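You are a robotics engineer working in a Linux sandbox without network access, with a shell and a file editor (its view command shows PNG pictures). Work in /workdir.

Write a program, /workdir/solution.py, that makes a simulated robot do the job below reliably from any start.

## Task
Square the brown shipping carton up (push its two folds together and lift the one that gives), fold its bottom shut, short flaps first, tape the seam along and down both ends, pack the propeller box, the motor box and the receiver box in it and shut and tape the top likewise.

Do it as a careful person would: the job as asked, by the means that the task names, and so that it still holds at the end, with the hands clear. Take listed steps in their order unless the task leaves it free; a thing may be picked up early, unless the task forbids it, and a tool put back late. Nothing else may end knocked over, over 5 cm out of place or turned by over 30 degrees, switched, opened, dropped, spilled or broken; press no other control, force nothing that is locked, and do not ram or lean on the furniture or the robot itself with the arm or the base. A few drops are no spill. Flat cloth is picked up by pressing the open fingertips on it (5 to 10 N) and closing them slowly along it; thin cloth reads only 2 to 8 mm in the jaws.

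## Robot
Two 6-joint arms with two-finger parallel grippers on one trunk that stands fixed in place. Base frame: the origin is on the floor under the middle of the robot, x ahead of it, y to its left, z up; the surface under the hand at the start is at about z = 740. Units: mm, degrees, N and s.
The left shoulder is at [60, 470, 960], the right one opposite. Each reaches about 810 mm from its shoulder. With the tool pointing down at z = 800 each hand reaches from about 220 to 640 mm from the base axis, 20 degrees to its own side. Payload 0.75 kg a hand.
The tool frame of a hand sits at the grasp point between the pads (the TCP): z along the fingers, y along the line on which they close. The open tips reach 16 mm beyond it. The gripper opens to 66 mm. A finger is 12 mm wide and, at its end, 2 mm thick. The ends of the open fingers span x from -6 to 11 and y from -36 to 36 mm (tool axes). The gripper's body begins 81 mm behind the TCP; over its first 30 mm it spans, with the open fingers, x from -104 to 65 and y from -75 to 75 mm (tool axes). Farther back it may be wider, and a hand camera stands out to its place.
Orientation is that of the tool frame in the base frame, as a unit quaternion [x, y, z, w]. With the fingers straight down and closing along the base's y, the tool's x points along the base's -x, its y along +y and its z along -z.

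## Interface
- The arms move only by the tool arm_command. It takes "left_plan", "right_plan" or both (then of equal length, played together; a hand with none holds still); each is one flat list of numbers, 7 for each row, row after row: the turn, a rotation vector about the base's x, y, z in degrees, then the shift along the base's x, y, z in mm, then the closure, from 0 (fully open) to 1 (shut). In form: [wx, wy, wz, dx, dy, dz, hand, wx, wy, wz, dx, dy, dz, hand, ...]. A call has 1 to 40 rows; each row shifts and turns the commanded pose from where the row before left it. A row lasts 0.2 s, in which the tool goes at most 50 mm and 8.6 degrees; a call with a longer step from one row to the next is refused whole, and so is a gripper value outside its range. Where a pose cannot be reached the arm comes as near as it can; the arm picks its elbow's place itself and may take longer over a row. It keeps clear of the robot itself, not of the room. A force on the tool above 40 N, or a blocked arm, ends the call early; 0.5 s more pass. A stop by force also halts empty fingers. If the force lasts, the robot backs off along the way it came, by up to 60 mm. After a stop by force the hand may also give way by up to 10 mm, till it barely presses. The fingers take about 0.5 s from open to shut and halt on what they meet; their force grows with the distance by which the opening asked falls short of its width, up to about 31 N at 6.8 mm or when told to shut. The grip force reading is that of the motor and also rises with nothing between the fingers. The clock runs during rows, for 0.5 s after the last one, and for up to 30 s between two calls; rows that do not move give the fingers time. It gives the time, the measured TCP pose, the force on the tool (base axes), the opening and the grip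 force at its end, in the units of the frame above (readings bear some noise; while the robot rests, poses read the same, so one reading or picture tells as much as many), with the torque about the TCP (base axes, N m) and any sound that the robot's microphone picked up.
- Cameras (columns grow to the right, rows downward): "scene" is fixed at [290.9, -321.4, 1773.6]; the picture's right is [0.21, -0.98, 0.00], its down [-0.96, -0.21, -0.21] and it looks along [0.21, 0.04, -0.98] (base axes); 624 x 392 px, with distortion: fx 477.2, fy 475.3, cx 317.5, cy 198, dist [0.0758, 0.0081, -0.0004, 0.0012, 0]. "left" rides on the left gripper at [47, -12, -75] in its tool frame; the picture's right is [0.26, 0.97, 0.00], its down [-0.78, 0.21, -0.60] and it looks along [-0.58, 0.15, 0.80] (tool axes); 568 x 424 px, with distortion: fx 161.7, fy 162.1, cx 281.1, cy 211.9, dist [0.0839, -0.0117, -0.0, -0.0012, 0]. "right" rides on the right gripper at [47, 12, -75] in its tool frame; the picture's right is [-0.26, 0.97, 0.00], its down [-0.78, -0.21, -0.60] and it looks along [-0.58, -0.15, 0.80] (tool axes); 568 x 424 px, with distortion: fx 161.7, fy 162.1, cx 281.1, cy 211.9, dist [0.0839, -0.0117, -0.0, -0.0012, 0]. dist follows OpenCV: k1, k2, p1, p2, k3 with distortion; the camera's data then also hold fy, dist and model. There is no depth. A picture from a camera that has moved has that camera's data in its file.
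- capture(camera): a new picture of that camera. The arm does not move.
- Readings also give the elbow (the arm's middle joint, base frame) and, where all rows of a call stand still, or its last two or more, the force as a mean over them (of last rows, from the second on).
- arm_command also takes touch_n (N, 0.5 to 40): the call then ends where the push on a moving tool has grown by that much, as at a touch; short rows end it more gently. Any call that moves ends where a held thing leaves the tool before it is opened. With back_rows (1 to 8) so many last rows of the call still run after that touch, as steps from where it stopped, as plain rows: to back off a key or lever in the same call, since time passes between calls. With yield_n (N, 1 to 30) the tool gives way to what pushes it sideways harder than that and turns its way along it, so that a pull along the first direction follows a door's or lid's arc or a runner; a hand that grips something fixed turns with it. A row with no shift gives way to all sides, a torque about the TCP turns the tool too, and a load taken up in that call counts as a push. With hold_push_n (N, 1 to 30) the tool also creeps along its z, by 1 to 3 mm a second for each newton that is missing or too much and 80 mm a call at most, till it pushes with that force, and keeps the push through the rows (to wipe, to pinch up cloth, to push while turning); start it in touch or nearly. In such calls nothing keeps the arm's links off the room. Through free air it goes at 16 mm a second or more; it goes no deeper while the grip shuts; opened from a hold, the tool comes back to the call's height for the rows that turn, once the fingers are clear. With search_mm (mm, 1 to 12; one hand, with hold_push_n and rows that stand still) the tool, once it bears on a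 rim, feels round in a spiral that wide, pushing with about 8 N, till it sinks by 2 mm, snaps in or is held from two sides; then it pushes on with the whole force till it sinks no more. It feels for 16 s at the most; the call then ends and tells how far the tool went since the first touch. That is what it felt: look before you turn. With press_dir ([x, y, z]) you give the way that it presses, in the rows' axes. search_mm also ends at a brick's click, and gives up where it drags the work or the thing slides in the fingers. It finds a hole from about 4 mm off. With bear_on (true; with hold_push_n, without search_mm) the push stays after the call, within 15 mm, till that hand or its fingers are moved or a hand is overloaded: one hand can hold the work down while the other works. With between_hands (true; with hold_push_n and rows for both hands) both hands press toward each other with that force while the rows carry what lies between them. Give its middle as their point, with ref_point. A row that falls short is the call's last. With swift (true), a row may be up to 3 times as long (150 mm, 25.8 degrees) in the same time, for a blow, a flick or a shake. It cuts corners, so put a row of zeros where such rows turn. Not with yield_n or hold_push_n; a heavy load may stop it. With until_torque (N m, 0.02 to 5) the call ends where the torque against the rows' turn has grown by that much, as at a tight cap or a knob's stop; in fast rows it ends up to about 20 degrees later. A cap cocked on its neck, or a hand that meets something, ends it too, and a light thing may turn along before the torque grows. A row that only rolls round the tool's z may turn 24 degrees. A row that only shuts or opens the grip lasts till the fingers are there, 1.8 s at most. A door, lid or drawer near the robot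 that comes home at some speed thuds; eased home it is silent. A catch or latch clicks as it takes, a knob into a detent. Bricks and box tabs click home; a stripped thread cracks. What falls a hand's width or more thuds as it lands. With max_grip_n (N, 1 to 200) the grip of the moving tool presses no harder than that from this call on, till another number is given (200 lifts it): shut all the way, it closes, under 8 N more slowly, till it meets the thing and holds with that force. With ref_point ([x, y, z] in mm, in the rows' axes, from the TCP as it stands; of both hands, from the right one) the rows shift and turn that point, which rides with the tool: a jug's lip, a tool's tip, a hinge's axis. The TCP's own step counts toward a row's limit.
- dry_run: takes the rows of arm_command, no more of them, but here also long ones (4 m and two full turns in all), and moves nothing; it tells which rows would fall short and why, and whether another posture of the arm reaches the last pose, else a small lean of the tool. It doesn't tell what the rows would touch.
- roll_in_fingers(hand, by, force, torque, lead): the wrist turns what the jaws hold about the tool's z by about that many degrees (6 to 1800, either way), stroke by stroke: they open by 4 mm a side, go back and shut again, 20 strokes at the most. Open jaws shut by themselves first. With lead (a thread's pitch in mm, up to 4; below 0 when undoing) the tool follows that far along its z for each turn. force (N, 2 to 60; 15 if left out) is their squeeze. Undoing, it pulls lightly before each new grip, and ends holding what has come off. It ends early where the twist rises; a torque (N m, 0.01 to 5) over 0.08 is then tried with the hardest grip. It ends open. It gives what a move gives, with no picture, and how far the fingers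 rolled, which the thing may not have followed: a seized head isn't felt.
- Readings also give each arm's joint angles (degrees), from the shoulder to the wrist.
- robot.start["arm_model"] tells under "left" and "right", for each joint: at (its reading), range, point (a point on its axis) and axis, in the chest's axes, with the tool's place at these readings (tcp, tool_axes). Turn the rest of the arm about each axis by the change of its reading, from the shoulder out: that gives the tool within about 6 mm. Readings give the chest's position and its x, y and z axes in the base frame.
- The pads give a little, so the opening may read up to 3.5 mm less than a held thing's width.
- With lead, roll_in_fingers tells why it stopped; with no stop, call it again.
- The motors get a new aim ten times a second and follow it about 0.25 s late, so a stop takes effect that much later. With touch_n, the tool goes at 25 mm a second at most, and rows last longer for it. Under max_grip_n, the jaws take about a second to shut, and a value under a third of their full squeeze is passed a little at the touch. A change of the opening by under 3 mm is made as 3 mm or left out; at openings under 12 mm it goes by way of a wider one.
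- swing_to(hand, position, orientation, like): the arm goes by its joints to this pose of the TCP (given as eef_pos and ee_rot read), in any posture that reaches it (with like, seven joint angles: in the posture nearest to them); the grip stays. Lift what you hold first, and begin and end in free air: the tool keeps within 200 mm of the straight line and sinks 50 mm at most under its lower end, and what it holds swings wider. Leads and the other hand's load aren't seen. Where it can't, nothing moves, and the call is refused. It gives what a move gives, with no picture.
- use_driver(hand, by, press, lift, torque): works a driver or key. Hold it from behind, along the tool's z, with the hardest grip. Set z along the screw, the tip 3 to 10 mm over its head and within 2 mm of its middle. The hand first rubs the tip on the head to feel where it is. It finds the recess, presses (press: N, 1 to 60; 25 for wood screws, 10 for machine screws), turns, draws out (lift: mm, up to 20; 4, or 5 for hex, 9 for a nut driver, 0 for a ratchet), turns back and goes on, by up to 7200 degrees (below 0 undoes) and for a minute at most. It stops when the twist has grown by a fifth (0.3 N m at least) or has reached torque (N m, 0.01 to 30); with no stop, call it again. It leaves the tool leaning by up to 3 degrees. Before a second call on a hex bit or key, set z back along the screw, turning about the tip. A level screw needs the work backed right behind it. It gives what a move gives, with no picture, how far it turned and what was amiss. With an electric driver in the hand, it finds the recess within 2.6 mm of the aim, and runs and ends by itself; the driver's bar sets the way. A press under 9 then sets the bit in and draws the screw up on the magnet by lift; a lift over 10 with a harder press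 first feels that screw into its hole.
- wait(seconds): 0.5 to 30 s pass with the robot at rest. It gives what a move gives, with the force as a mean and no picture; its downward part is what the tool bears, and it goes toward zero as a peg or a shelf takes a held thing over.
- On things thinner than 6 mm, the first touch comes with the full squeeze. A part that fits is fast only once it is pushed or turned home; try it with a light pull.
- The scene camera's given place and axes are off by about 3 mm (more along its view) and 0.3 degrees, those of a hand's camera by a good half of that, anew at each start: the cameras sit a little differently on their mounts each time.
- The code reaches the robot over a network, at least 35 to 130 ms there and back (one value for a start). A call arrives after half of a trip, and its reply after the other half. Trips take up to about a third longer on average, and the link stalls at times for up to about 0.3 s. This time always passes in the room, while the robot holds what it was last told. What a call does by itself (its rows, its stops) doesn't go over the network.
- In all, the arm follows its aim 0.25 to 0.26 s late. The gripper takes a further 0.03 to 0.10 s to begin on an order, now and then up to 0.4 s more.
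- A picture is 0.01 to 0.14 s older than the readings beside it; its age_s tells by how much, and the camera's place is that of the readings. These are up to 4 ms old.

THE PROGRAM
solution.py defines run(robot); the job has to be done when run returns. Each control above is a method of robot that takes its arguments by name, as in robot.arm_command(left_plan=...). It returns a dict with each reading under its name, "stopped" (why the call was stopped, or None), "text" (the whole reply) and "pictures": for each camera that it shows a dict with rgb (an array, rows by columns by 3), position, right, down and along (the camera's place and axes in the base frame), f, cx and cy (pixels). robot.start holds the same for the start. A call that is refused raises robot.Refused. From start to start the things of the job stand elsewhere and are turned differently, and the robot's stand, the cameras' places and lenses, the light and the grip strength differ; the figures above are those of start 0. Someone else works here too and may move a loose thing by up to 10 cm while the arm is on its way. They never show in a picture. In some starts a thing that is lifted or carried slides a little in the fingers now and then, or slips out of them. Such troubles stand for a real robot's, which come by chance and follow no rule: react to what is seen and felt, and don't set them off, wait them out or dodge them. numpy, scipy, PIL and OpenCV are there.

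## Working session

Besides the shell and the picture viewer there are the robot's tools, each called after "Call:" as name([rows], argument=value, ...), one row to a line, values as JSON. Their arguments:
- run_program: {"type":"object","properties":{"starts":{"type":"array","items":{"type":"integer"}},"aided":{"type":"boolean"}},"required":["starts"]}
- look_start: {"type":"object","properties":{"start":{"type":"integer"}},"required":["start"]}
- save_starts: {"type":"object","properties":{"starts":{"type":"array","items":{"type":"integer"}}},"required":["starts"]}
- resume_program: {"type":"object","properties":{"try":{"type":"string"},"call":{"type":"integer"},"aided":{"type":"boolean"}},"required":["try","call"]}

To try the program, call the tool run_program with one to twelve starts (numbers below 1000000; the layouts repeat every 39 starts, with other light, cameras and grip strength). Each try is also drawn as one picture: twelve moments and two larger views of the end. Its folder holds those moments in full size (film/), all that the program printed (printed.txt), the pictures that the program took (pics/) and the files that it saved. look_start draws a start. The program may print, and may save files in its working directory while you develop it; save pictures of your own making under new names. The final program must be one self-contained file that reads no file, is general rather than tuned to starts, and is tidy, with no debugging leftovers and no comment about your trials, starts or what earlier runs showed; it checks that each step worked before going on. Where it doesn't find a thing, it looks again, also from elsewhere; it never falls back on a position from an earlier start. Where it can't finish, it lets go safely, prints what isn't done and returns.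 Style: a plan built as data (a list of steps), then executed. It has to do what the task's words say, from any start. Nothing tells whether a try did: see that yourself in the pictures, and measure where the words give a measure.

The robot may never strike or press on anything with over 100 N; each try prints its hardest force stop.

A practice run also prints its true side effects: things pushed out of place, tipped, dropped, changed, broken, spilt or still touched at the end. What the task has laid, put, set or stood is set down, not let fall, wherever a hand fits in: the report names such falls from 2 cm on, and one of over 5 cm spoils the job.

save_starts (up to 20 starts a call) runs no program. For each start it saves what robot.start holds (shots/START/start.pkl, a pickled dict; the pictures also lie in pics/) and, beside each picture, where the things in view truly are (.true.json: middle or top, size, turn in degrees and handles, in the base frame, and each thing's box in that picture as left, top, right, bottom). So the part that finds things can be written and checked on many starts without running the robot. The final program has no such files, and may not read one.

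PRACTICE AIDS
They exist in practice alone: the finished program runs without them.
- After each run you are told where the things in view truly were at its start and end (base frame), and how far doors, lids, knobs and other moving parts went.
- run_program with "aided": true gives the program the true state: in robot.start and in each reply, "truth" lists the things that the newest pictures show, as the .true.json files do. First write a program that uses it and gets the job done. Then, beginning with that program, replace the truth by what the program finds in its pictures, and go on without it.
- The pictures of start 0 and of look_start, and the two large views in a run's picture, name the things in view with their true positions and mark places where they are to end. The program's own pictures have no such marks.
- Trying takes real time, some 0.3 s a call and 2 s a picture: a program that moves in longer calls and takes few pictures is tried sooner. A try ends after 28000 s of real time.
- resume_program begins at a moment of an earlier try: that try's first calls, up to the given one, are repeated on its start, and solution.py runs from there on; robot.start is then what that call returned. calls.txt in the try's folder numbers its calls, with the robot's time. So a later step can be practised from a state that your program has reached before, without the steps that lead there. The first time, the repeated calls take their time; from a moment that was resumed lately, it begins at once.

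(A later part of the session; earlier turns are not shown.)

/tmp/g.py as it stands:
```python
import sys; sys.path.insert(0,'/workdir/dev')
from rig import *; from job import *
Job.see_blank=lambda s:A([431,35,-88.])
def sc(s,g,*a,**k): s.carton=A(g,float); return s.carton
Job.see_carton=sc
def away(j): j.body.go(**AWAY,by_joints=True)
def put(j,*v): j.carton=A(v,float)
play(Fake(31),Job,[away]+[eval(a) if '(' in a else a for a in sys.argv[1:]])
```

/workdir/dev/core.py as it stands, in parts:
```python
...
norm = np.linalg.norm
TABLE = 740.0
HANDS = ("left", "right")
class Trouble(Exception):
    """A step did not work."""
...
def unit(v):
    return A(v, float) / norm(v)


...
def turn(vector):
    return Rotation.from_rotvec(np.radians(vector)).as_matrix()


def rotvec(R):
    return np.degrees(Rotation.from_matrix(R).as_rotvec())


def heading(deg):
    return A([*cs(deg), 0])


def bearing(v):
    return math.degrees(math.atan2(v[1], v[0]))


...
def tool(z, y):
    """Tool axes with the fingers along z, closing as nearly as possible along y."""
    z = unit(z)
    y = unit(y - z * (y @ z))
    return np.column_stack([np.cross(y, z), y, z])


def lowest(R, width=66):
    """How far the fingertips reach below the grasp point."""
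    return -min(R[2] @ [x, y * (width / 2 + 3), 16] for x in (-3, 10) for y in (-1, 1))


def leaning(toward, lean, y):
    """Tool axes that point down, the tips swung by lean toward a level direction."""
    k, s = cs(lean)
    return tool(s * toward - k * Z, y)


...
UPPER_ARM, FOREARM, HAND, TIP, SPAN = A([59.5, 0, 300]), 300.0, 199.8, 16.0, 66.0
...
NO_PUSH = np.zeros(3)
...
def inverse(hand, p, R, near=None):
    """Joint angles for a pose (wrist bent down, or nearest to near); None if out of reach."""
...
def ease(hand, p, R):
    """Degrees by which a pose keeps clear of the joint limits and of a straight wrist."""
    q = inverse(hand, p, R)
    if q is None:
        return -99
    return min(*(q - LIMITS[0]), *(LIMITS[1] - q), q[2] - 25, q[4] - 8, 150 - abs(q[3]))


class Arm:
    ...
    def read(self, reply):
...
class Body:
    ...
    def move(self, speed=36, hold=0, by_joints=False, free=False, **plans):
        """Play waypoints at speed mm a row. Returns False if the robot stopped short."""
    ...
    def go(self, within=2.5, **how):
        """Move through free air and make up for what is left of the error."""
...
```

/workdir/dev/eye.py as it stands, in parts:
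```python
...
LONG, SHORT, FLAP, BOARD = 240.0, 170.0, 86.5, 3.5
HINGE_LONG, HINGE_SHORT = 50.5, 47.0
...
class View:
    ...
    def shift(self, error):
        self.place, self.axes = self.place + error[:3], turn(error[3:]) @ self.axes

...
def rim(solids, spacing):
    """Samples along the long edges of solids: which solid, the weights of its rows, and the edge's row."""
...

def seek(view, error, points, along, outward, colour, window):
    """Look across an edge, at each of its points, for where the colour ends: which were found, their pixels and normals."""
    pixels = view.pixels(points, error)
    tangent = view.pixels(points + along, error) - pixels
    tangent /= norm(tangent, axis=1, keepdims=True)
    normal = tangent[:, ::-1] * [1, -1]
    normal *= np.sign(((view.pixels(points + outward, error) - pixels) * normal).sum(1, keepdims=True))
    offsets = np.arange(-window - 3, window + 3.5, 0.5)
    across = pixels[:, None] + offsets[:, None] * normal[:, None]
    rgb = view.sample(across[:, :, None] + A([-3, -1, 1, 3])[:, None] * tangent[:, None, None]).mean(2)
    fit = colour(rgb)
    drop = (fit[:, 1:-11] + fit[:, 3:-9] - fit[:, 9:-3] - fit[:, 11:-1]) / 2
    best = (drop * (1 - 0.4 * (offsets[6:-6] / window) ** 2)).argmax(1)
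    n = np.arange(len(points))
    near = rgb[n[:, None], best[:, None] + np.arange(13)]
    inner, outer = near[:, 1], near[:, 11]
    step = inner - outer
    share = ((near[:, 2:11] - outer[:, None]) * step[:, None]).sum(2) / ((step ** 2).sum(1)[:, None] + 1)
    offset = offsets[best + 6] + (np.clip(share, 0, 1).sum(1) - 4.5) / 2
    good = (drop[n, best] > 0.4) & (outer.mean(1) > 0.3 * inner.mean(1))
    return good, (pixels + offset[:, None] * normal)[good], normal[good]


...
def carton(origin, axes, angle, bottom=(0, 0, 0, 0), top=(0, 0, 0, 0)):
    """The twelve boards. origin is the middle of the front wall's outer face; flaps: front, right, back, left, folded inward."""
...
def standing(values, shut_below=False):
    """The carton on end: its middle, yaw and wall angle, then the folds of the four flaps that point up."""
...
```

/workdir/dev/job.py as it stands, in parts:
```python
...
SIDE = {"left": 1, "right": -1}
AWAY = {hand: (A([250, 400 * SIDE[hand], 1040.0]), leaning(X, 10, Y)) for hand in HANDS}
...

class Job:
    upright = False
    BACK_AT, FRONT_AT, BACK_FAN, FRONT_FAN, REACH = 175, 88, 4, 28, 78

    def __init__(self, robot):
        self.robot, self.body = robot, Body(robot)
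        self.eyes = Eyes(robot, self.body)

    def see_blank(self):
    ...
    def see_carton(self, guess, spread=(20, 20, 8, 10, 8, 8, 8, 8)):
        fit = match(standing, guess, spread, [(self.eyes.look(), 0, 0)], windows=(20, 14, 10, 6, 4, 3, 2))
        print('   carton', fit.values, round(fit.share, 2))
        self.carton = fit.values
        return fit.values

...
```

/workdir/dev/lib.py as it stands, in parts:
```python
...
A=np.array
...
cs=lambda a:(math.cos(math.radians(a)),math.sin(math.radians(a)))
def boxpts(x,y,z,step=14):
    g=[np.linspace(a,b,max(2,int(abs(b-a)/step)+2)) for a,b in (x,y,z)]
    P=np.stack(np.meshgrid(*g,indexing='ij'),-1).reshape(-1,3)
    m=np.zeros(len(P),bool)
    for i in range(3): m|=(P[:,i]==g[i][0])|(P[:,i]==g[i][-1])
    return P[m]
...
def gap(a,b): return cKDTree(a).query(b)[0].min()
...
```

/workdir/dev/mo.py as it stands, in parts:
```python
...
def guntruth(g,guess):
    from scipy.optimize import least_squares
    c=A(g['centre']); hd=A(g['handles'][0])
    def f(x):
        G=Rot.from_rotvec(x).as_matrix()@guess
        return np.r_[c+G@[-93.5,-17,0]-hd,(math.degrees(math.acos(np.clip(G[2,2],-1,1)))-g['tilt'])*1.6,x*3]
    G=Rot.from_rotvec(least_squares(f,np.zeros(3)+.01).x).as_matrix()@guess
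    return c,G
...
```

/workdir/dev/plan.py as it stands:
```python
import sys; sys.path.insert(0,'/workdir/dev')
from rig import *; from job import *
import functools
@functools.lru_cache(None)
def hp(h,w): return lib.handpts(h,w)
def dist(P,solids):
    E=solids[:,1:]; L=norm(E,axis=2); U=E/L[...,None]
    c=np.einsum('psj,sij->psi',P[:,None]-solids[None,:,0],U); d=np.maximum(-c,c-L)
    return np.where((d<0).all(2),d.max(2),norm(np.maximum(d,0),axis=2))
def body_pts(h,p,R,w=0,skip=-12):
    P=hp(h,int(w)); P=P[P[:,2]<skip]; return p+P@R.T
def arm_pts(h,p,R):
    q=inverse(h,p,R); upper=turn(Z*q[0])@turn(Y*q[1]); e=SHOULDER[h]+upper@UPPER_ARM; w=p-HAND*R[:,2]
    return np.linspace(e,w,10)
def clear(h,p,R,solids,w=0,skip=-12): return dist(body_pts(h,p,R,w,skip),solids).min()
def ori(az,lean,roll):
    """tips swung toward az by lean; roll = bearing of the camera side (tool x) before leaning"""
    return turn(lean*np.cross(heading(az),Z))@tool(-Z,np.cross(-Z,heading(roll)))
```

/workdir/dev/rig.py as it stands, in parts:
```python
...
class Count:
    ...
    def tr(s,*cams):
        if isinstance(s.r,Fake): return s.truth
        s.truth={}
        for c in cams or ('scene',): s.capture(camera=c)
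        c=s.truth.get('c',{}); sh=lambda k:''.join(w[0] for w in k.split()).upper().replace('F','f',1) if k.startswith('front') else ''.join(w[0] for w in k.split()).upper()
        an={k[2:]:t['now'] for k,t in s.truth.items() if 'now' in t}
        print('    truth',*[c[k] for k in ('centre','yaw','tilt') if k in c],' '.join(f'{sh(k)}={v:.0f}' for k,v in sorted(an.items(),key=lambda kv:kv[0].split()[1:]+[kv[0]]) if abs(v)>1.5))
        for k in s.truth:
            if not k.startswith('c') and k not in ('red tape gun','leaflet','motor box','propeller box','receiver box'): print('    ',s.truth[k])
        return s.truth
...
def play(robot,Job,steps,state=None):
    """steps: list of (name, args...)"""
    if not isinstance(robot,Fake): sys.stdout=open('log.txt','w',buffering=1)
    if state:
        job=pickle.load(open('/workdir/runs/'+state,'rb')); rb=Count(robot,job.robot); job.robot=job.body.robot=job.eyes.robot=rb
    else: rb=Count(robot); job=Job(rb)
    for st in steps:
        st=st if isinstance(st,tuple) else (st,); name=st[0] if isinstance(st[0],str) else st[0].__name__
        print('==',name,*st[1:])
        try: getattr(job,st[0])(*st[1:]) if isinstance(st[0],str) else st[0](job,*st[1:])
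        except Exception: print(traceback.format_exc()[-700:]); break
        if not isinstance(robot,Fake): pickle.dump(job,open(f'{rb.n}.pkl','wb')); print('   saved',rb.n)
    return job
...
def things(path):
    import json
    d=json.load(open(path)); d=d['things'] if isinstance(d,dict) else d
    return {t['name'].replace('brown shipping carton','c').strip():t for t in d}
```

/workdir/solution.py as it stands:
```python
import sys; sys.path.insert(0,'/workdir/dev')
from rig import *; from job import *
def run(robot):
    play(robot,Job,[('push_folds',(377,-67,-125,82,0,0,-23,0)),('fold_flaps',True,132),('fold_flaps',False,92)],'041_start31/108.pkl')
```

View /workdir/v/a.png

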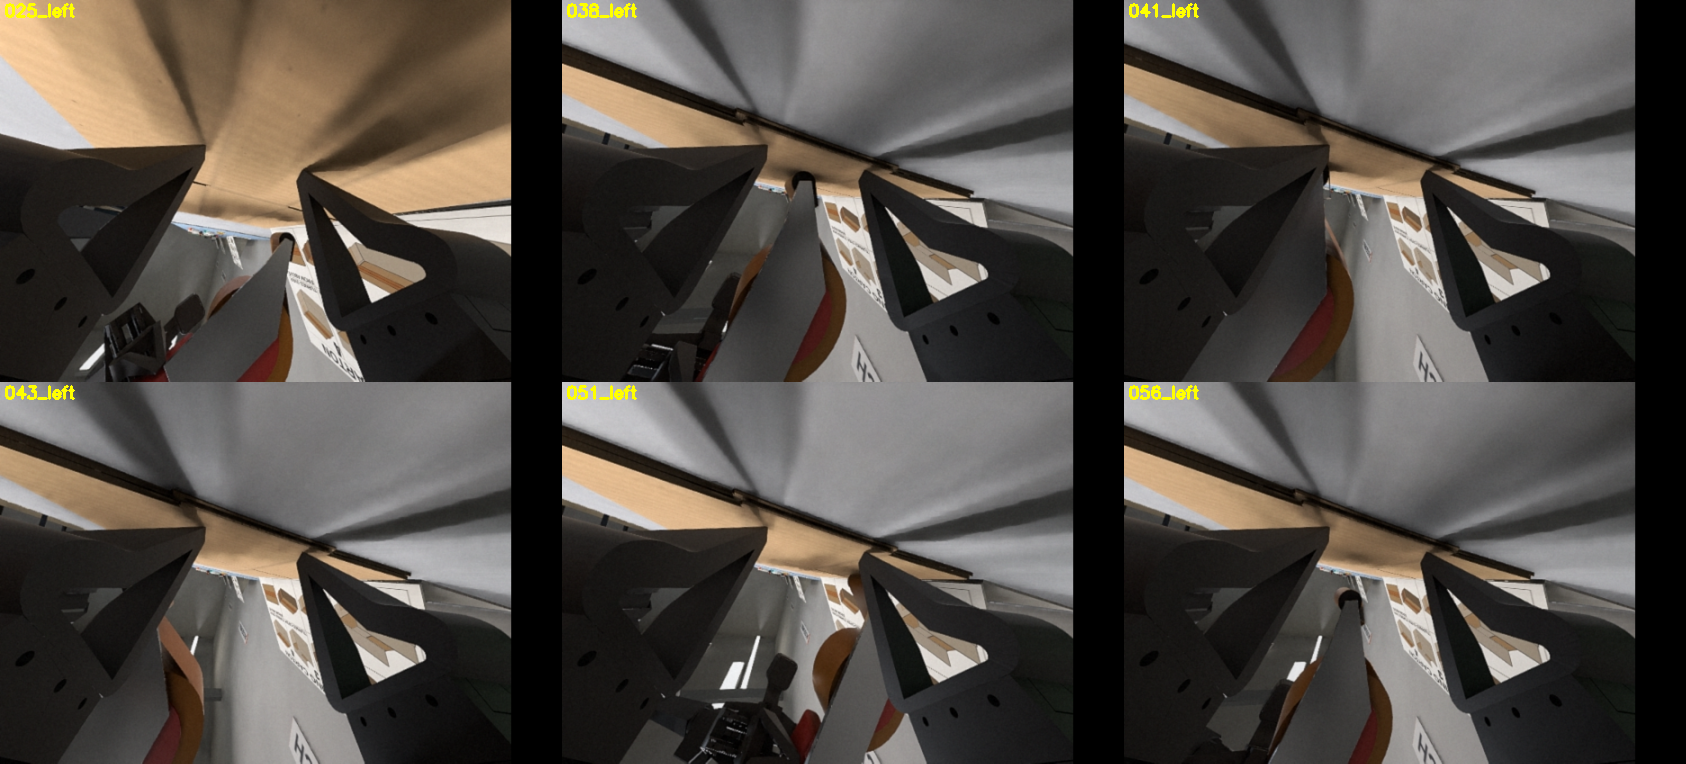

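```bash
mkdir -p /workdir/dev && cat > /workdir/dev/gun.py <<'E'
import sys; sys.path.insert(0,'/workdir/dev')
from plan import *
from lib import boxpts, gap
ROLLER=A([141.5,-50.5,0]); GR=A([-54.5,-17,2])
T=turn(X*4.5)@turn(Y*-7.5)@turn(Z*-4.7)@tool([cs(57)[0],0,-cs(57)[1]],Y)
GP=np.vstack([boxpts((-153,-24),(-29,-5),(-18,18)),[[37.5+55*cs(a)[0],7.5+55*cs(a)[1],z] for a in range(0,360,15) for z in (-29,0,25)],[[141.5-s*165,-50.5+s*22+d,z] for s in np.linspace(0,1,12) for z in (-29,25) for d in (-10,25)]])
def gunaxes(t,psi,cant=0):
    k,s=cs(psi); gx=-(k*t+s*Z); gy=-s*t+k*Z; return np.column_stack([gx,gy,np.cross(gx,gy)])
def gunpose(ro,t,psi):
    G=gunaxes(t,psi); return ro+G@(GR-ROLLER),G@T
def gunpts(ro,t,psi):
    p,R=gunpose(ro,t,psi); return np.vstack([ro+(GP-ROLLER)@gunaxes(t,psi).T,p+hp('right',22)@R.T])
def holdpose(spot,az,lean,flip,w=66):
    R=leaning(heading(az),lean,heading(az+90)*flip); return at(spot-R@[3.5,0,TIP],spot[2]+lowest(R,w)),R
E
cat > /tmp/k2.py <<'E'
import sys; sys.path.insert(0,'/workdir/dev')
from gun import *
path=[(-135,-50,72),(-135,12,72),(-60,12,68),(0,12,60),(70,12,50),(135,12,35),(135,-50,30),(135,-50,50)]
for top in (931,844):
 print('top',top)
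 for az in (-195,-180,-165,-150,-135,-120):
  t=heading(az)
  for cx in (340,380,420):
    row=''
    for cy in range(20,-221,-40):
      c=A([cx,cy,top]); e=min(ease('right',*gunpose(c+s*t+h*Z,t,psi)) for s,h,psi in path)
      P=np.vstack([gunpts(c+s*t+h*Z,t,psi) for s,h,psi in path]); plat=np.maximum(P[:,0]-172,P[:,2]-835).min()
      best=-99
      if e>0:
        Q=np.vstack([gunpts(c+s*t+h*Z,t,psi) for s,h,psi in path[:3]])
        for d in (-60,-45,-30,0,30,45,60,120,135,150,180,210,225,240):
          for lean in (20,35,50,60):
            for flip in (1,-1):
              p,R=holdpose(c+55*t,az+d,lean,flip); el=ease('left',p,R)
              if el>best and el>0:
                best=max(best,min(el,(gap(Q,p+hp('left',66)@R.T)-15)))
      row+='%4d/%3d%s'%(max(e,-9),max(best,-9),'P' if plat<5 else ' ')
    print(az,cx,row)
E
cd /workdir; time python3 /tmp/k2.py
```

```text
top 931
-195 340    3/ 48    2/ 47    0/ -9   -4/ -9    2/ 32   11/ 29   23/ 23 
-195 380   -4/ -9   -2/ -9    1/ 38    7/ 31   16/ 28   18/ 27   12/ 20 
-195 420    4/ 42    7/ 42   12/ 36   16/ 29   13/ 23    7/ 24   -1/ -9 
-180 340    9/ 45    9/ 39    7/ 41    4/ 37   -1/ -9    0/ -9    9/ 20 
-180 380    0/ -9   -2/ -9   -3/ -9    3/ 35   13/ 28   18/ 24   12/ 16 
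-180 420   -9/ -9    4/ 37   11/ 36   10/ 33   10/ 26   -2/ -9   13/ 14 
-165 340   -3/ -9    5/ 42    1/ 39    1/ 34   13/ 29   12/ 25   -3/ -9 
-165 380   -9/ -9   -9/ -9    1/ 36    6/ 33    1/ 28   -3/ -9    0/ 10 
-165 420   -9/ -9   -9/ -9   -9/ -9    1/ 31    5/ 26    0/ -9    7/ -9 
-150 340   -9/ -9   -9/ -9   -9/ -9    2/ 31    7/ 23   -9/ -9   -9/ -9 
-150 380   -9/ -9   -9/ -9   -9/ -9   -9/ -9    9/ 21   11/  3    0/ -9 
-150 420   -9/ -9   -9/ -9   -9/ -9   -9/ -9   -9/ -9   -9/ -9    6/ -9 
-135 340   -9/ -9   -9/ -9   -9/ -9   -9/ -9   11/ -9    1/ -9   -4/ -9 
-135 380   -9/ -9   -9/ -9   -9/ -9   -9/ -9   -9/ -9   -9/ -9    2/ -9 
-135 420   -9/ -9   -9/ -9   -9/ -9   -9/ -9   -9/ -9   -9/ -9   -9/ -9 
-120 340   -9/ -9   -9/ -9   -9/ -9   -9/ -9   -9/ -9    0/ -9   -2/ -9 
-120 380   -9/ -9   -9/ -9   -9/ -9   -9/ -9   -9/ -9   -9/ -9   -9/ -9 
-120 420   -9/ -9   -9/ -9   -9/ -9   -9/ -9   -9/ -9   -9/ -9   -9/ -9 
top 844
-195 340    9/ 40P  11/ 39P  11/ 32P  10/ 26P   8/ 27P  -1/ -9P   7/ 15P
-195 380   12/ 39   11/ 37    8/ 30    0/ 26    4/ 24    4/ 20    7/ 15 
-195 420    0/ -9   -3/ -9    0/ 29    4/ 26    3/ 21    5/ 18   10/ 11 
-180 340    5/ 38P   4/ 34P   4/ 33P   6/ 29P  10/ 24P  11/ 20P   0/ 15P
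-180 380    7/ 36    6/ 31    5/ 32    3/ 27    0/ 21    0/ -9    4/ 11 
-180 420    3/ 34    0/ 27   -1/ -9   -4/ -9   -5/ -9    0/ 15    0/ -9 
-165 340   -6/ -9P  -5/ -9P  -2/ -9P   2/ 29P   0/ 21P  -9/ -9P  -9/ -9P
-165 380   -9/ -9   -9/ -9   -9/ -9   -4/ -9   -9/ -9   -9/ -9   -9/ -9 
-165 420   -9/ -9   -6/ -9   -8/ -9   -9/ -9   -9/ -9   -9/ -9   -9/ -9 
-150 340   -9/ -9P  -9/ -9P  -9/ -9P  -9/ -9P  -9/ -9P  -9/ -9P  -9/ -9P
-150 380   -9/ -9   -9/ -9   -9/ -9   -9/ -9   -9/ -9   -9/ -9    5/ -9 
-150 420   -9/ -9   -9/ -9   -9/ -9   -9/ -9   -9/ -9    6/ -9   10/ -9 
-135 340   -9/ -9   -9/ -9    7/ 22    7/ 12   10/ -9   15/ -9   14/ -9 
-135 380   -9/ -9   -9/ -9   -9/ -9   -3/ -9   16/ -9   21/ -9   18/ -9 
-135 420   -9/ -9   -9/ -9   -9/ -9   -9/ -9   -9/ -9    0/ -9   14/ -9 
-120 340   -9/ -9   -9/ -9   -9/ -9   -6/ -9   18/ -9   16/ -9   13/ -9 
-120 380   -9/ -9   -9/ -9   -9/ -9   -9/ -9   -9/ -9    8/ -9   13/ -9 
-120 420   -9/ -9   -9/ -9   -9/ -9   -9/ -9   -9/ -9   -9/ -9   -9/ -9 
real	0m3.322s
user	0m3.328s
sys	0m0.069s
```

```bash
cat > /tmp/k3.py <<'E'
import sys; sys.path.insert(0,'/workdir/dev')
from gun import *
path=[(-135,-50,72),(-135,12,72),(-60,12,68),(0,12,60),(70,12,50),(135,12,35),(135,-50,30),(135,-50,50)]
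for top,az,cx,cy in ((931,-180,380,-140),(931,-180,380,-20),(931,-165,380,-100),(931,-135,340,-140),(844,-180,380,-60),(844,-150,380,-140),(844,-135,360,-100)):
  print(top,az,cx,cy); t=heading(az)
  for s,h,psi in path:
    p,R=gunpose(A([cx,cy,top+h])+s*t,t,psi); q=inverse('right',p,R); print('   ',p.round(),None if q is None else q.round())
E
cd /workdir; python3 /tmp/k3.py
```

```text
931 -180 380 -140
    [ 486. -142. 1078.] [25. 13. 85. 48. 54. 94.]
    [ 486. -142. 1140.] [ 25.  12.  73.  43.  62. 104.]
    [ 398. -142. 1137.] [ 32.  -4.  96.  42.  51. 103.]
    [ 311. -142. 1129.] [ 44. -20. 114.  33.  36. 109.]
    [ 210. -142. 1115.] [ 70. -33. 129. -20.  24. 162.]
    [ 104. -142. 1083.] [ 110.  -30.  138.  -77.   52. -138.]
    [  92. -142. 1008.] [ 115.  -18.  148.  -94.   57. -113.]
    [ 145. -142. 1053.] [  90.  -32.  141.  -63.   29. -146.]
931 -180 380 -20
    [ 486.  -22. 1078.] [ 38.  26.  65.  38.  50. 112.]
    [ 486.  -22. 1140.] [ 38.  27.  50.  33.  60. 121.]
    [ 398.  -22. 1137.] [ 46.  10.  78.  29.  45. 121.]
    [ 311.  -22. 1129.] [ 58.  -2.  96.  13.  30. 133.]
    [ 210.  -22. 1115.] [  78.  -10.  110.  -38.   25. -177.]
    [ 104.  -22. 1083.] [ 102.   -7.  118.  -82.   44. -135.]
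    [  92.  -22. 1008.] [ 105.    2.  126.  -99.   49. -114.]
    [ 145.  -22. 1053.] [  90.   -8.  120.  -70.   27. -138.]
931 -165 380 -100
    [ 483.  -74. 1078.] [29. 26. 65. 49. 66. 92.]
    [ 483.  -74. 1140.] [ 29.  27.  51.  45.  75. 102.]
    [ 398.  -97. 1137.] [33.  6. 83. 47. 62. 93.]
    [ 314. -120. 1129.] [ 39. -12. 107.  48.  48.  86.]
    [ 216. -146. 1115.] [ 54. -32. 128.  40.  30.  92.]
    [ 114. -173. 1083.] [  95.  -45.  147.  -65.   26. -163.]
    [ 102. -176. 1008.] [ 103.  -36.  160. -108.   35. -116.]
    [ 153. -163. 1053.] [ 70. -39. 145.  20.  14. 117.]
931 -135 340 -140
    [ 417.  -66. 1078.] [31. 32. 55. 52. 90. 77.]
    [ 417.  -66. 1140.] [31. 36. 36. 53. 99. 89.]
    [ 354. -129. 1137.] [28. 11. 77. 53. 90. 72.]
    [ 293. -190. 1129.] [ 23.  -8. 102.  57.  86.  56.]
    [ 221. -262. 1115.] [ 11. -27. 125.  61.  90.  39.]
    [ 146. -337. 1083.] [-23. -44. 146.  60. 115.  10.]
    [ 138. -345. 1008.] [-31. -35. 160.  51. 109. -17.]
    [ 175. -308. 1053.] [ -2. -35. 143.  57.  96.  25.]
844 -180 380 -60
    [486. -62. 991.] [34. 24. 85. 53. 40. 90.]
    [ 486.  -62. 1053.] [ 34.  21.  77.  45.  47. 101.]
    [ 398.  -62. 1050.] [42.  7. 99. 46. 33. 99.]
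    [ 311.  -62. 1042.] [ 54.  -4. 116.  39.  16. 105.]
    [ 210.  -62. 1028.] [  76.  -11.  129.  -82.   13. -132.]
    [104. -62. 996.] [ 104.   -4.  135. -100.   46. -108.]
    [ 92. -62. 921.] [ 108.   11.  138. -113.   57.  -89.]
    [145. -62. 966.] [  90.   -5.  137. -109.   27.  -95.]
844 -150 380 -140
    [473. -89. 991.] [27. 33. 70. 54. 72. 70.]
    [ 473.  -89. 1053.] [27. 31. 61. 52. 79. 79.]
    [ 396. -133. 1050.] [26. 12. 92. 56. 70. 65.]
    [ 321. -176. 1042.] [ 25.  -6. 118.  62.  63.  50.]
    [ 233. -227. 1028.] [ 21. -27. 142.  70.  61.  34.]
    [ 142. -280.  996.] [  4. -56. 167.  73.  74.  17.]
    [ 132. -286.  921.] None
    [ 177. -259.  966.] [ 17. -33. 160.  74.  61.  20.]
844 -135 360 -100
    [437. -26. 991.] [34. 43. 52. 53. 83. 72.]
    [ 437.  -26. 1053.] [34. 44. 39. 52. 91. 82.]
    [ 374.  -89. 1050.] [32. 20. 81. 54. 80. 63.]
    [ 313. -150. 1042.] [ 28.   2. 108.  60.  74.  45.]
    [ 241. -222. 1028.] [ 19. -16. 133.  65.  74.  25.]
    [ 166. -297.  996.] [ -4. -31. 158.  65.  88.  -5.]
    [ 158. -305.  921.] [-10.  -7. 167.  66.  79. -40.]
    [ 195. -268.  966.] [ 11. -18. 150.  65.  74.   9.]
```

```bash
cd /workdir; ls runs/029*/ runs/023*/; for r in 023 024; do cat runs/${r}*/solution.py 2>/dev/null | head -40; done; python3 - <<'E'
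import sys; sys.path.insert(0,'dev')
from rig import *
t=things('/workdir/shots/31/pics/000_scene.true.json'); print(t['red tape gun']); print(t.keys())
E
```

```text
runs/023_start25/:
calls.txt
film
film.png
log.txt
pics
printed.txt
solution.py

runs/029_start25/:
calls.txt
film
film.png
log.txt
pics
printed.txt
solution.py
import sys; sys.path.insert(0,'/workdir/dev')
from mo import *
def run(robot):
    quiet(); b=Mo(robot)
    G=rz(-9); p0=A([499,-507,769])+G@GRIP; R0=G@guntool(59); t=-X
    RL=frame([0,-.5,-.85],y=[1,0,0])
    b.go(left=(A([470,10,830]),RL,0),right=(p0+Z*110-X*20,R0,.2))
    b.go(right=(p0,),v=12); b.tr('right'); gunrep(b)
    b.grip('right',1,5); b.tr('right'); gunrep(b)
    b.by('right',Z*60,v=10); b.tr('right'); gunrep(b)
    b.move(right=[(p0+Z*150,),gunpose(A([560,-170,850.]),t,45)],v=20,w=5); b.tr('right'); gunrep(b)
    b.move(left=(A([470,10,775]),)); b.move(left=(A([470,10,752]),),v=3)
    b.go(right=gunpose(A([560,-170,790.]),t,45),v=10); b.tr('left','right'); gunrep(b); b.save()
    for z in (770,760,750):
        b.move(right=gunpose(A([560,-170,z]),t,45),v=3); b.tr('left'); gunrep(b)
    for x in (540,510,470):
        b.move(right=gunpose(A([x,-170,750]),t,45),v=5); b.tr('left','scene'); gunrep(b)
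    b.move(right=gunpose(A([440,-170,800]),t,45),v=5); b.tr('left','scene'); gunrep(b); b.save('s2')
import sys; sys.path.insert(0,'/workdir/dev')
from mo import *
def run(robot):
    quiet(); b=Mo(robot)
    G=rz(-9); p0=A([499,-507,769])+G@GRIP; R0=G@guntool(90); t=-X
    RL=frame([0,-.5,-.85],y=[1,0,0])
    b.go(left=(A([470,10,830]),RL,0),right=(p0+Z*110,R0,.2))
    b.go(right=(p0,),v=12); b.tr('right'); gunrep(b)
    b.grip('right',1,5); b.tr('right'); gunrep(b)
    b.by("right",Z*170,v=15); b.tr('right'); gunrep(b)
    b.move(right=[gunpose(A([560,-170,850.]),t,45)],v=20,w=5); b.tr('right'); gunrep(b)
    b.move(left=(A([470,10,775]),)); b.move(left=(A([470,10,752]),),v=3)
    b.go(right=gunpose(A([560,-170,790.]),t,45),v=10); b.tr('left','right'); gunrep(b); b.save()
    for z in (770,760,750):
        b.move(right=gunpose(A([560,-170,z]),t,45),v=3); b.tr('left'); gunrep(b)
    for x in (540,510,470):
        b.move(right=gunpose(A([x,-170,750]),t,45),v=5); b.tr('left','scene'); gunrep(b)
    b.move(right=gunpose(A([440,-170,800]),t,45),v=5); b.tr('left','scene'); gunrep(b); b.save('s2')Traceback (most recent call last):
  File "<stdin>", line 3, in <module>
KeyError: 'red tape gun'
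```

```bash
cd /workdir; python3 - <<'E'
import re
s=open('dev/eye.py').read()
s=s.replace('''def seek(view, error''','''def block(*spans):
    """The solid between the given ends on x, y and z."""
    low, high = A(spans, float).T
    return np.vstack([low, np.diag(high - low)])


def placed(solids, p, R):
    return solids @ R.T + p * A([[1], [0], [0], [0]])


def skin(solids, spacing=16):
    index, weights, _ = rim(solids, spacing)
    return np.einsum("ni,nij->nj", weights, solids[index])


def distance(points, solids):
    lengths = norm(solids[:, 1:], axis=2)
    local = np.einsum("psj,sij->psi", points[:, None] - solids[:, 0], solids[:, 1:] / lengths[..., None])
    return norm(np.maximum(np.maximum(-local, local - lengths), 0), axis=2).min()


def seek(view, error''')
open('dev/eye.py','w').write(s)
s=open('dev/job.py').read()
s=s.replace('''class Job:''','''HAND_BODY = A([block((-28, 28), (-69, 69), (-81, -60)), block((-35, 35), (-78, 78), (-105, -81)),
               block((-104, -30), (-22, 22), (-145, -100)), block((35, 65), (-27, 27), (-100, -65)),
               block((-32, 32), (-35, 35), (-215, -105))])
HAND_SKIN = skin(HAND_BODY)
FURNITURE = A([block((-500, 172), (-900, 900), (0, 835)), block((-500, 1500), (-1500, 1500), (0, TABLE))])


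def room(hand, p, R, solids):
    """How well a pose keeps clear of the arm's limits and the hand's body of the solids; below 0 it won't do."""
    worth = ease(hand, p, R)
    if worth < 0:
        return worth
    return min(worth, distance(p + HAND_SKIN @ R.T, np.concatenate([solids, FURNITURE])) - 6)


def against(spot, normal, z, sense=1):
    """Pose in which both open fingertips touch a face on either side of a spot."""
    R = tool(z, sense * np.cross(normal, z))
    return spot - R @ [3.5, 0, TIP] + 6.5 * abs(R[:, 0] @ normal) * normal, R


def slant(yaw, lean):
    k, s = cs(lean)
    return s * heading(yaw) - k * Z


ROLLER, GUN_GRIP = A([141.5, -50.5, 0]), A([-54.5, -17, 2])
GUN_TOOL = turn(4.5 * X) @ turn(-7.5 * Y) @ turn(-4.7 * Z) @ tool(slant(0, 33), Y)


def gun_pose(roller, travel, pitch):
    k, s = cs(pitch)
    axes = np.column_stack([-k * travel - s * Z, k * Z - s * travel, np.cross(Z, travel)])
    return roller + axes @ (GUN_GRIP - ROLLER), axes @ GUN_TOOL


class Job:''')
s+='''
    def carry(self, goal):
        body = self.body
        start = A(self.carton[:3])
        places = np.linspace(start, goal, 5)
        height = TABLE + HINGE_LONG + FLAP

        def way(hand, swing, lean, sense, gap, push=0):
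            poses = []
            for x, y, yaw in places:
                outward = -SIDE[hand] * heading(yaw + 90)
                spot = A([x, y, height]) + (SHORT / 2 + BOARD + gap) * outward
                poses.append((*against(spot, outward, slant(bearing(-outward) + swing, lean), sense), 0, -push * outward))
            return poses

        solids = [standing([*place, *self.carton[3:]]) for place in places]
        chosen = {}
        for hand in HANDS:
            options = [(swing, lean, sense) for swing in range(-45, 46, 15) for lean in (55, 70, 85) for sense in (1, -1)]
            worth = [min(15, *(room(hand, *pose[:2], s) for pose, s in zip(way(hand, *o, 0), solids))) - abs(o[0]) / 20 for o in options]
            chosen[hand] = options[np.argmax(worth)]; print('   chose', hand, chosen[hand], max(worth))
        body.go(**{hand: way(hand, *chosen[hand], 50)[0] for hand in HANDS}, by_joints=True, within=9)
        body.go(**{hand: way(hand, *chosen[hand], 8)[0] for hand in HANDS}, speed=20)
        body.move(**{hand: way(hand, *chosen[hand], -1, 4)[0] for hand in HANDS}, speed=5)
        body.move(**{hand: way(hand, *chosen[hand], -1, 4)[1:] for hand in HANDS}, speed=14)
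        self.robot.tr()
        body.move(**{hand: way(hand, *chosen[hand], 40)[-1] for hand in HANDS}, speed=14)
        self.robot.tr()
        self.see_carton(A([*goal, *self.carton[3:]]))

    def fold_long(self):
        body = self.body
        x, y, yaw, _, front, _, back, _ = self.carton
        top = self.top = A([x, y, TABLE + HINGE_LONG + (0 if self.upright else FLAP) + HINGE_LONG])

        def pose(hand, bend, reach, lift=0):
            inward = SIDE[hand] * heading(yaw + 90)
            k, s = cs(bend)
            normal = s * Z - k * inward
            spot = top - inward * SHORT / 2 + reach * (k * Z + s * inward) + (BOARD + lift) * normal
            p, R = against(spot, normal, slant(bearing(inward), 47), 1)
            R = leaning(inward, 47, np.cross(Z, inward))
            push = np.clip(bend / 35, 0, 1) * 400 / min(reach, FLAP) * unit(-normal - 0.3 * Z)
            return p, R, 0 if hand == "left" else 0.8, push

        steps = [((front - 14, 70), (back - 14, 70)), ((0, 70), (0, 70)), ((15, 70), (15, 70)), ((30, 70), (30, 70)), ((42, 72), (50, 68)),
                 ((55, 78), (70, 66)), ((68, 88), (85, 65)), ((80, 95), (90, 65)), ((90, 97), (90, 65))]
        ways = {hand: [pose(hand, *step[i]) for step in steps] for i, hand in enumerate(HANDS)}
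        body.go(**{hand: (way[0][0] - 30 * way[0][1][:, 2], *way[0][1:3]) for hand, way in ways.items()}, by_joints=True, within=9)
        body.go(**{hand: way[0] for hand, way in ways.items()}, speed=20)
        for part in (slice(1, 3), slice(3, 4), slice(4, 5), slice(5, 6), slice(6, 7), slice(7, 9)):
            body.move(**{hand: way[part] for hand, way in ways.items()}, speed=9)
            t = self.robot.tr()
            if type(self.robot.r).__name__ != 'Fake' and t['c']['tilt'] < 84: raise Trouble('tipped')
        body.move(left=(None, None, None, -13 * Z), right=(None, None, None, NO_PUSH))
        body.move(right=body.shift("right", -90 * body["right"].R[:, 2]), speed=20)
        body.go(right=AWAY["right"], by_joints=True, within=99)
        self.robot.tr('scene', 'left')

    def take_gun(self, x=443, y=-466, yaw=22):
        body = self.body
        axes = turn(Z * yaw)
        p, R = A([x, y, 769]) + axes @ [-45, -17, 0], axes @ tool(slant(0, 31), Y)
        body.go(right=(p + 110 * Z - 20 * axes[:, 0], R, 0.2), by_joints=True, within=5)
        body.go(right=(p,), speed=12)
        body.move(right=(None, None, 1), hold=4)
        body.move(right=(p + 60 * Z, None, None, 6 * Z), speed=10)
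        body.move(right=(p + 220 * Z,), speed=20)
        self.robot.tr('right', 'scene')
'''
open('dev/job.py','w').write(s)
s=open('dev/rig.py').read()
s=s.replace("""        for k in s.truth:
            if not""","""        g=s.truth.get('red tape gun'); job=getattr(Count,'job',None)
        if g and job and g['centre'][2]>790:
            import mo,job as J; a=job.body['right']; c,G=mo.guntruth(g,a.R@J.GUN_TOOL.T); ro=c+G@J.ROLLER; loc=''
            if hasattr(job,'top'): t=heading(job.carton[2]); loc=A([t,np.cross(Z,t),Z])@(ro-job.top)
            print('    roller',ro.round(),loc,'psi %.0f'%math.degrees(math.atan2(-G[2,0],G[2,1])),'cant %.0f'%math.degrees(G[2,2]),'tcp',(G.T@(a.p-c)).round(),'slip',rotvec(G.T@a.R@J.GUN_TOOL.T).round())
        for k in s.truth:
            if not""").replace("    for st in steps:\n","    Count.job=job\n    for st in steps:\n")
open('dev/rig.py','w').write(s)
E
python3 /tmp/g.py "(put,354.5,32.3,-127.2,87.5,-1,90,-25,68)" "('carry',(380,-100,-165))" fold_long take_gun
```

```text
== away
        hh 188 plat 204 tab 299 thing 999 l[-24 -36 126   4  81 -25] q6>81 r[ 24 -36 126  -4  81  25] q6>81
[1 3s]  L p[250 400 1040] e[0 0 0] r[0 0 0] F[0 0 0] w66 R p[250 -400 1040] e[0 0 0] r[0 0 0] F[0 0 0] w66
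== put 354.5 32.3 -127.2 87.5 -1 90 -25 68
== carry (380, -100, -165)
   chose left (-45, 85, -1) 10.307922165412407
   chose right (-30, 85, -1) 13.5
        hh 271 plat 17 tab 64 thing 999 l[ -42   28  149 -139   83   93] q6>81 r[ 24  58  66  87  86 154] q6>81
[2 10s]  L p[242 135 879] e[0 0 0] r[0 0 0] F[0 0 0] w66 R p[470 -69 879] e[0 0 0] r[0 0 0] F[0 0 0] w66
        hh 189 plat 25 tab 64 thing 999 l[ -41   29  141 -138   78   89] q6>78 r[ 28  55  73  89  83 150] q6>82
[3 11s]  L p[275 110 879] e[0 0 0] r[0 0 0] F[0 0 0] w66 R p[437 -44 879] e[0 0 0] r[0 0 0] F[0 0 0] w66
        hh 148 plat 41 tab 63 thing 999 l[ -40   30  139 -138   77   88] q6>77 r[ 31  54  75  90  82 150] q6>82
[4 12s]  L p[289 105 881] e[7 1 2] r[0 0 1] F[0 0 0] w66 R p[415 -28 878] e[-15 11 -1] r[0 0 2] F[0 0 0] w66
        hh 148 plat 46 tab 63 thing 999 l[-37  53  77 -91  82  45] q6>73 r[ 16  32 132 117  77 113] q6>76
[5 15s]  L p[364 -3 881] e[-3 -4 2] r[0 0 0] F[0 0 0] w66 R p[389 -195 879] e[-7 8 0] r[0 0 2] F[0 0 0] w66
        hh 190 plat 85 tab 64 thing 999 l[-33  49  88 -89  84  51] q6>83 r[  7  32 131 110  79 115] q6>78
[6 16s]  L p[357 41 879] e[0 0 0] r[0 0 0] F[0 0 0] w66 R p[407 -242 879] e[0 0 0] r[0 0 0] F[0 0 0] w66
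== fold_long
        hh 234 plat 98 tab 68 thing 999 l[-48  11 101 -41  38  49] q6>38 r[  9  15 100  54  81 -84] q6>79
        hh 276 plat 162 tab 243 thing 999 l[-50   6 102 -36  33  49] q6>33 r[   9   13   97   47   81 -108] q6>81
[8 27s]  L p[342 43 1022] e[0 0 0] r[0 0 0] F[0 0 0] w66 R p[425 -267 1004] e[0 0 0] r[0 0 0] F[0 0 0] w13
        hh 247 plat 163 tab 241 thing 999 l[-51  11 100 -37  30  50] q6>30 r[  12   14   99   49   77 -109] q6>77
[9 28s]  L p[347 22 1001] e[0 0 0] r[0 0 0] F[0 0 0] w66 R p[419 -246 984] e[0 0 0] r[0 0 0] F[0 0 0] w13
        hh 139 plat 164 tab 244 thing 999 l[-53  17  90 -31  32  43] q6>30 r[  21   13   97   50   73 -101] q6>73
[10 30s]  L p[355 -17 1003] e[-2 -2 -2] r[0 0 0] F[0 0 0] w66 R p[399 -180 1004] e[-4 4 -1] r[0 0 1] F[0 0 0] w13
        hh 99 plat 156 tab 251 thing 999 l[-54  21  86 -30  32  41] q6>32 r[  25   14   97   50   70 -100] q6>70
[11 31s]  L p[358 -36 993] e[-4 -2 -6] r[0 0 0] F[0 0 0] w66 R p[391 -160 995] e[-7 6 -4] r[0 0 1] F[0 0 0] w13
        hh 66 plat 146 tab 239 thing 999 l[-55  24  83 -29  32  39] q6>32 r[ 28  15  97  51  67 -99] q6>67
[12 32s]  L p[361 -50 983] e[-5 -2 -9] r[1 0 0] F[0 0 0] w66 R p[385 -139 981] e[-7 4 -7] r[-1 1 1] F[0 0 0] w13
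        hh 46 plat 144 tab 219 thing 999 l[-56  28  77 -26  34  36] q6>33 r[  29   17   98   52   64 -100] q6>64
[13 34s]  L p[368 -68 980] e[-4 0 -10] r[1 1 0] F[0 0 0] w66 R p[384 -133 961] e[-5 1 -8] r[-1 1 1] F[0 0 0] w13
        hh 32 plat 142 tab 203 thing 999 l[-56  32  72 -25  34  34] q6>34 r[  29   19   99   52   62 -102] q6>62
[14 35s]  L p[373 -85 969] e[-3 1 -11] r[1 1 0] F[0 0 0] w66 R p[385 -131 945] e[-3 -2 -9] r[-1 1 0] F[0 0 0] w13
        hh 21 plat 124 tab 196 thing 999 l[-57  37  69 -26  32  35] q6>32 r[  29   19  100   53   62 -103] q6>61
[15 36s]  L p[379 -100 937] e[-1 2 -12] r[1 1 0] F[0 0 0] w66 R p[386 -131 940] e[-2 -3 -9] r[-1 0 0] F[0 0 0] w13
        hh 28 plat 117 tab 174 thing 999 l[-57  38  70 -25  32  35] q6>32 r[  29   18   99   54   62 -103] q6>62
[16 37s]  L p[376 -95 916] e[-4 7 -34] r[4 2 0] F[0 0 0] w66 R p[388 -128 949] e[0 0 0] r[0 0 0] F[0 0 0] w13
        hh 43 plat 117 tab 174 thing 999 r[  20   12   96   49   74 -101] q6>64
[17 39s]  R p[405 -192 1011] e[0 0 0] r[0 0 0] F[0 0 0] w13
        hh 97 plat 117 tab 174 thing 999 r[ 24 -36 126  -4  81  25] q6>75
[18 44s]  R p[250 -400 1040] e[0 0 0] r[0 0 0] F[0 0 0] w13
== take_gun
        hh 223 plat 108 tab 142 thing 999 r[-18  -5 140  46  27 -78] q6>27
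[19 46s]  R p[389 -506 879] e[0 0 0] r[0 0 0] F[0 0 0] w53
        hh 315 plat 101 tab 32 thing 999 r[ -15   20  140  107   19 -140] q6>18
[20 49s]  R p[408 -499 769] e[0 0 0] r[0 0 0] F[0 0 0] w53
        hh 317 plat 101 tab 32 thing 999 r[ -15   20  140  107   19 -140] q6>19
[21 51s]  R p[408 -499 769] e[0 0 0] r[0 0 0] F[0 0 0] w3
        hh 313 plat 102 tab 43 thing 999 r[-15   7 139  68  20 -99] q6>18
[22 52s]  R p[412 -499 834] e[4 -1 5] r[0 -1 0] F[0 0 0] w3
        hh 315 plat 117 tab 117 thing 999 r[-15 -15 125  26  47 -51] q6>22
[23 55s]  R p[411 -499 996] e[3 0 7] r[0 -1 0] F[0 0 0] w3
```

```bash
cd /workdir; cat > solution.py <<'E'
import sys; sys.path.insert(0,'/workdir/dev')
from rig import *; from job import *
def run(robot):
    play(robot,Job,[('see_carton',A([354.5,32.3,-127.2,87.5,-1,90,-25,68])),('carry',(380,-100,-165)),'fold_long','take_gun'],'044_start31/136.pkl')
E
```

```text
(no output)
```

Call:
resume_program(try="044_start31", call=136, aided=true)

```text
start 31: the program ran to its end; ended at 195 s after 9 calls; force stops 0; side effects: spares carton right is still touched; spares carton front top is still touched; spares carton left top is still touched; picture: runs/045_start31/film.png
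truly, at the start (base frame, mm): brown shipping carton middle [416.0, -46.0, 742.0], turned -87.0 degrees; propeller box middle [431.0, 207.0, 757.0], turned -108.0 degrees; brown shipping carton inside top [371.0, -48.0, 828.0], turned -87.0 degrees; motor box middle [327.0, 258.0, 760.0], turned 94.0 degrees; receiver box middle [642.0, 177.0, 755.0], turned 137.0 degrees; brown shipping carton left bottom flap middle [324.0, -15.0, 749.0], turned to 0.0 degrees (shut 90.0, open 0.0); brown shipping carton front bottom flap middle [322.0, -50.0, 742.0], turned to 0.0 degrees (shut 90.0, open 0.0); brown shipping carton left wall middle [414.0, -11.0, 749.0], turned to 2.0 degrees (shut 90.0, open 0.0); brown shipping carton back bottom flap middle [330.0, -220.0, 752.0], turned to 0.0 degrees (shut 90.0, open 0.0); brown shipping carton left top flap middle [504.0, -6.0, 749.0], turned to 0.0 degrees (shut 90.0, open 0.0); brown shipping carton back wall middle [424.0, -215.0, 752.0], turned to 178.0 degrees (shut 90.0, open 0.0); brown shipping carton front top flap middle [510.0, -41.0, 742.0], turned to 0.0 degrees (shut 90.0, open 0.0); brown shipping carton back top flap middle [518.0, -211.0, 752.0], turned to 0.0 degrees (shut 90.0, open 0.0)
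truly, at the end (base frame, mm): brown shipping carton middle [426.0, 80.0, 933.0], turned -105.0 degrees; propeller box middle [444.0, 290.0, 757.0], turned -105.0 degrees; brown shipping carton inside top [479.0, 66.0, 852.0], turned -105.0 degrees; motor box middle [318.0, 266.0, 760.0], turned 88.0 degrees; receiver box middle [642.0, 177.0, 755.0], turned 137.0 degrees; brown shipping carton right bottom flap middle [474.0, -12.0, 856.0], turned to 72.5 degrees (shut 90.0, open 0.0); brown shipping carton right wall middle [406.0, -37.0, 846.0], turned to 92.6 degrees (shut 90.0, open 0.0); brown shipping carton front top flap middle [336.0, 104.0, 920.0], turned to 0.9 degrees (shut 90.0, open 0.0); brown shipping carton right top flap middle [320.0, -13.0, 835.0], turned to 1.2 degrees (shut 90.0, open 0.0); brown shipping carton back top flap middle [359.0, 106.0, 750.0], turned to 1.3 degrees (shut 90.0, open 0.0); brown shipping carton left top flap middle [382.0, 219.0, 835.0], turned to 3.9 degrees (shut 90.0, open 0.0); brown shipping carton front bottom flap middle [516.0, 56.0, 946.0], turned to -1.6 degrees (shut 90.0, open 0.0); brown shipping carton back wall middle [449.0, 82.0, 761.0], turned to 87.4 degrees (shut 90.0, open 0.0); brown shipping carton back bottom flap middle [538.0, 58.0, 754.0], turned to -24.4 degrees (shut 90.0, open 0.0); brown shipping carton left wall middle [469.0, 199.0, 847.0], turned to 92.6 degrees (shut 90.0, open 0.0); brown shipping carton left bottom flap middle [520.0, 144.0, 853.0], turned to 66.7 degrees (shut 90.0, open 0.0)
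truly, parts that move: brown shipping carton left bottom flap turns from 90 (shut) to 0 (open) degrees: 0 at the start, -1.3 to 132 on the way, 66.7 at the end; brown shipping carton front bottom flap turns from 90 (shut) to 0 (open) degrees: 0 at the start, -6.7 to 0 on the way, -1.6 at the end; brown shipping carton left wall turns from 90 (shut) to 0 (open) degrees: 2 at the start, 2 to 131.3 on the way, 92.6 at the end; brown shipping carton back bottom flap turns from 90 (shut) to 0 (open) degrees: 0 at the start, -30.7 to 0 on the way, -24.4 at the end; brown shipping carton left top flap turns from 90 (shut) to 0 (open) degrees: 0 at the start, -1 to 8.6 on the way, 3.9 at the end; brown shipping carton back wall turns from 90 (shut) to 0 (open) degrees: 178 at the start, 48.7 to 178 on the way, 87.4 at the end; brown shipping carton front top flap turns from 90 (shut) to 0 (open) degrees: 0 at the start, 0 to 1.5 on the way, 0.9 at the end; brown shipping carton back top flap turns from 90 (shut) to 0 (open) degrees: 0 at the start, 0 to 2.2 on the way, 1.3 at the end
```

```bash
cd /workdir; dev/L
```

```text
/workdir/runs/045_start31
== see_carton [ 354.5   32.3 -127.2   87.5   -1.    90.   -25.    68. ]
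   carton [ 354.5   32.4 -127.1   87.5   -1.    96.5  -25.2   65.3] 0.9
   saved 137
== carry (380, -100, -165)
   chose left (-45, 85, -1) 10.210465299325449
   chose right (-30, 85, -1) 13.5
[138 184s]  L p[246 135 878] e[4 0 -1] r[0 0 0] F[2 -1 3] w66 R p[485 -80 893] e[14 -11 14] r[2 -1 -2] F[-5 -6 14] w66
[139 186s]  R p[459 -61 863] e[-12 8 -16] r[-2 1 1] F[1 1 2] w66
[140 188s]  R p[465 -68 869] e[-6 2 -10] r[0 1 1] F[-2 0 -5] w66
[141 189s]  L p[281 114 875] e[6 5 -4] r[0 0 1] F[-6 8 5] w66 R p[451 -58 872] e[14 -14 -7] r[-1 0 -2] F[16 -1 -10] w66
[142 191s]  L p[284 114 878] e[9 4 -1] r[0 -1 1] F[-6 11 -2] w66 R p[452 -58 877] e[15 -14 -2] r[0 0 -2] F[5 -8 -9] w66
[143 193s]  L p[281 115 879] e[6 5 1] r[0 0 2] F[1 9 -1] w66 R p[450 -56 879] e[13 -12 0] r[0 0 -2] F[3 -13 -8] w66
[144 195s] stopped in row 6 (right hand): the arm was blocked (hand on  L p[286 112 878] e[0 0 0] r[0 0 0] F[2 -1 0] w66 R p[456 -61 876] e[0 0 0] r[0 0 0] F[5 1 -2] w66
:] for hand in HANDS}, speed=14)
    ~~~~~~~~~^^^^^^^^^^^^^^^^^^^^^^^^^^^^^^^^^^^^^^^^^^^^^^^^^^^^^^^^^^^^^^^^^^^^^^^^^^^
  File "/workdir/dev/core.py", line 233, in move
    reply = self.robot.arm_command(
        **{h + "_plan": [float(v) for row in r[first:first + 40] for v in row] for h, r in rows.items()})
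  File "/workdir/dev/rig.py", line 21, in f
    s.n+=1; r=getattr(s.r,k)(**kw); s.note(r); return r
              ~~~~~~~~~~~~~~^^^^^^
           ~~~~~~~~~~~~^^
Refused: row 1 steps farther than a row can; nothing moved
```

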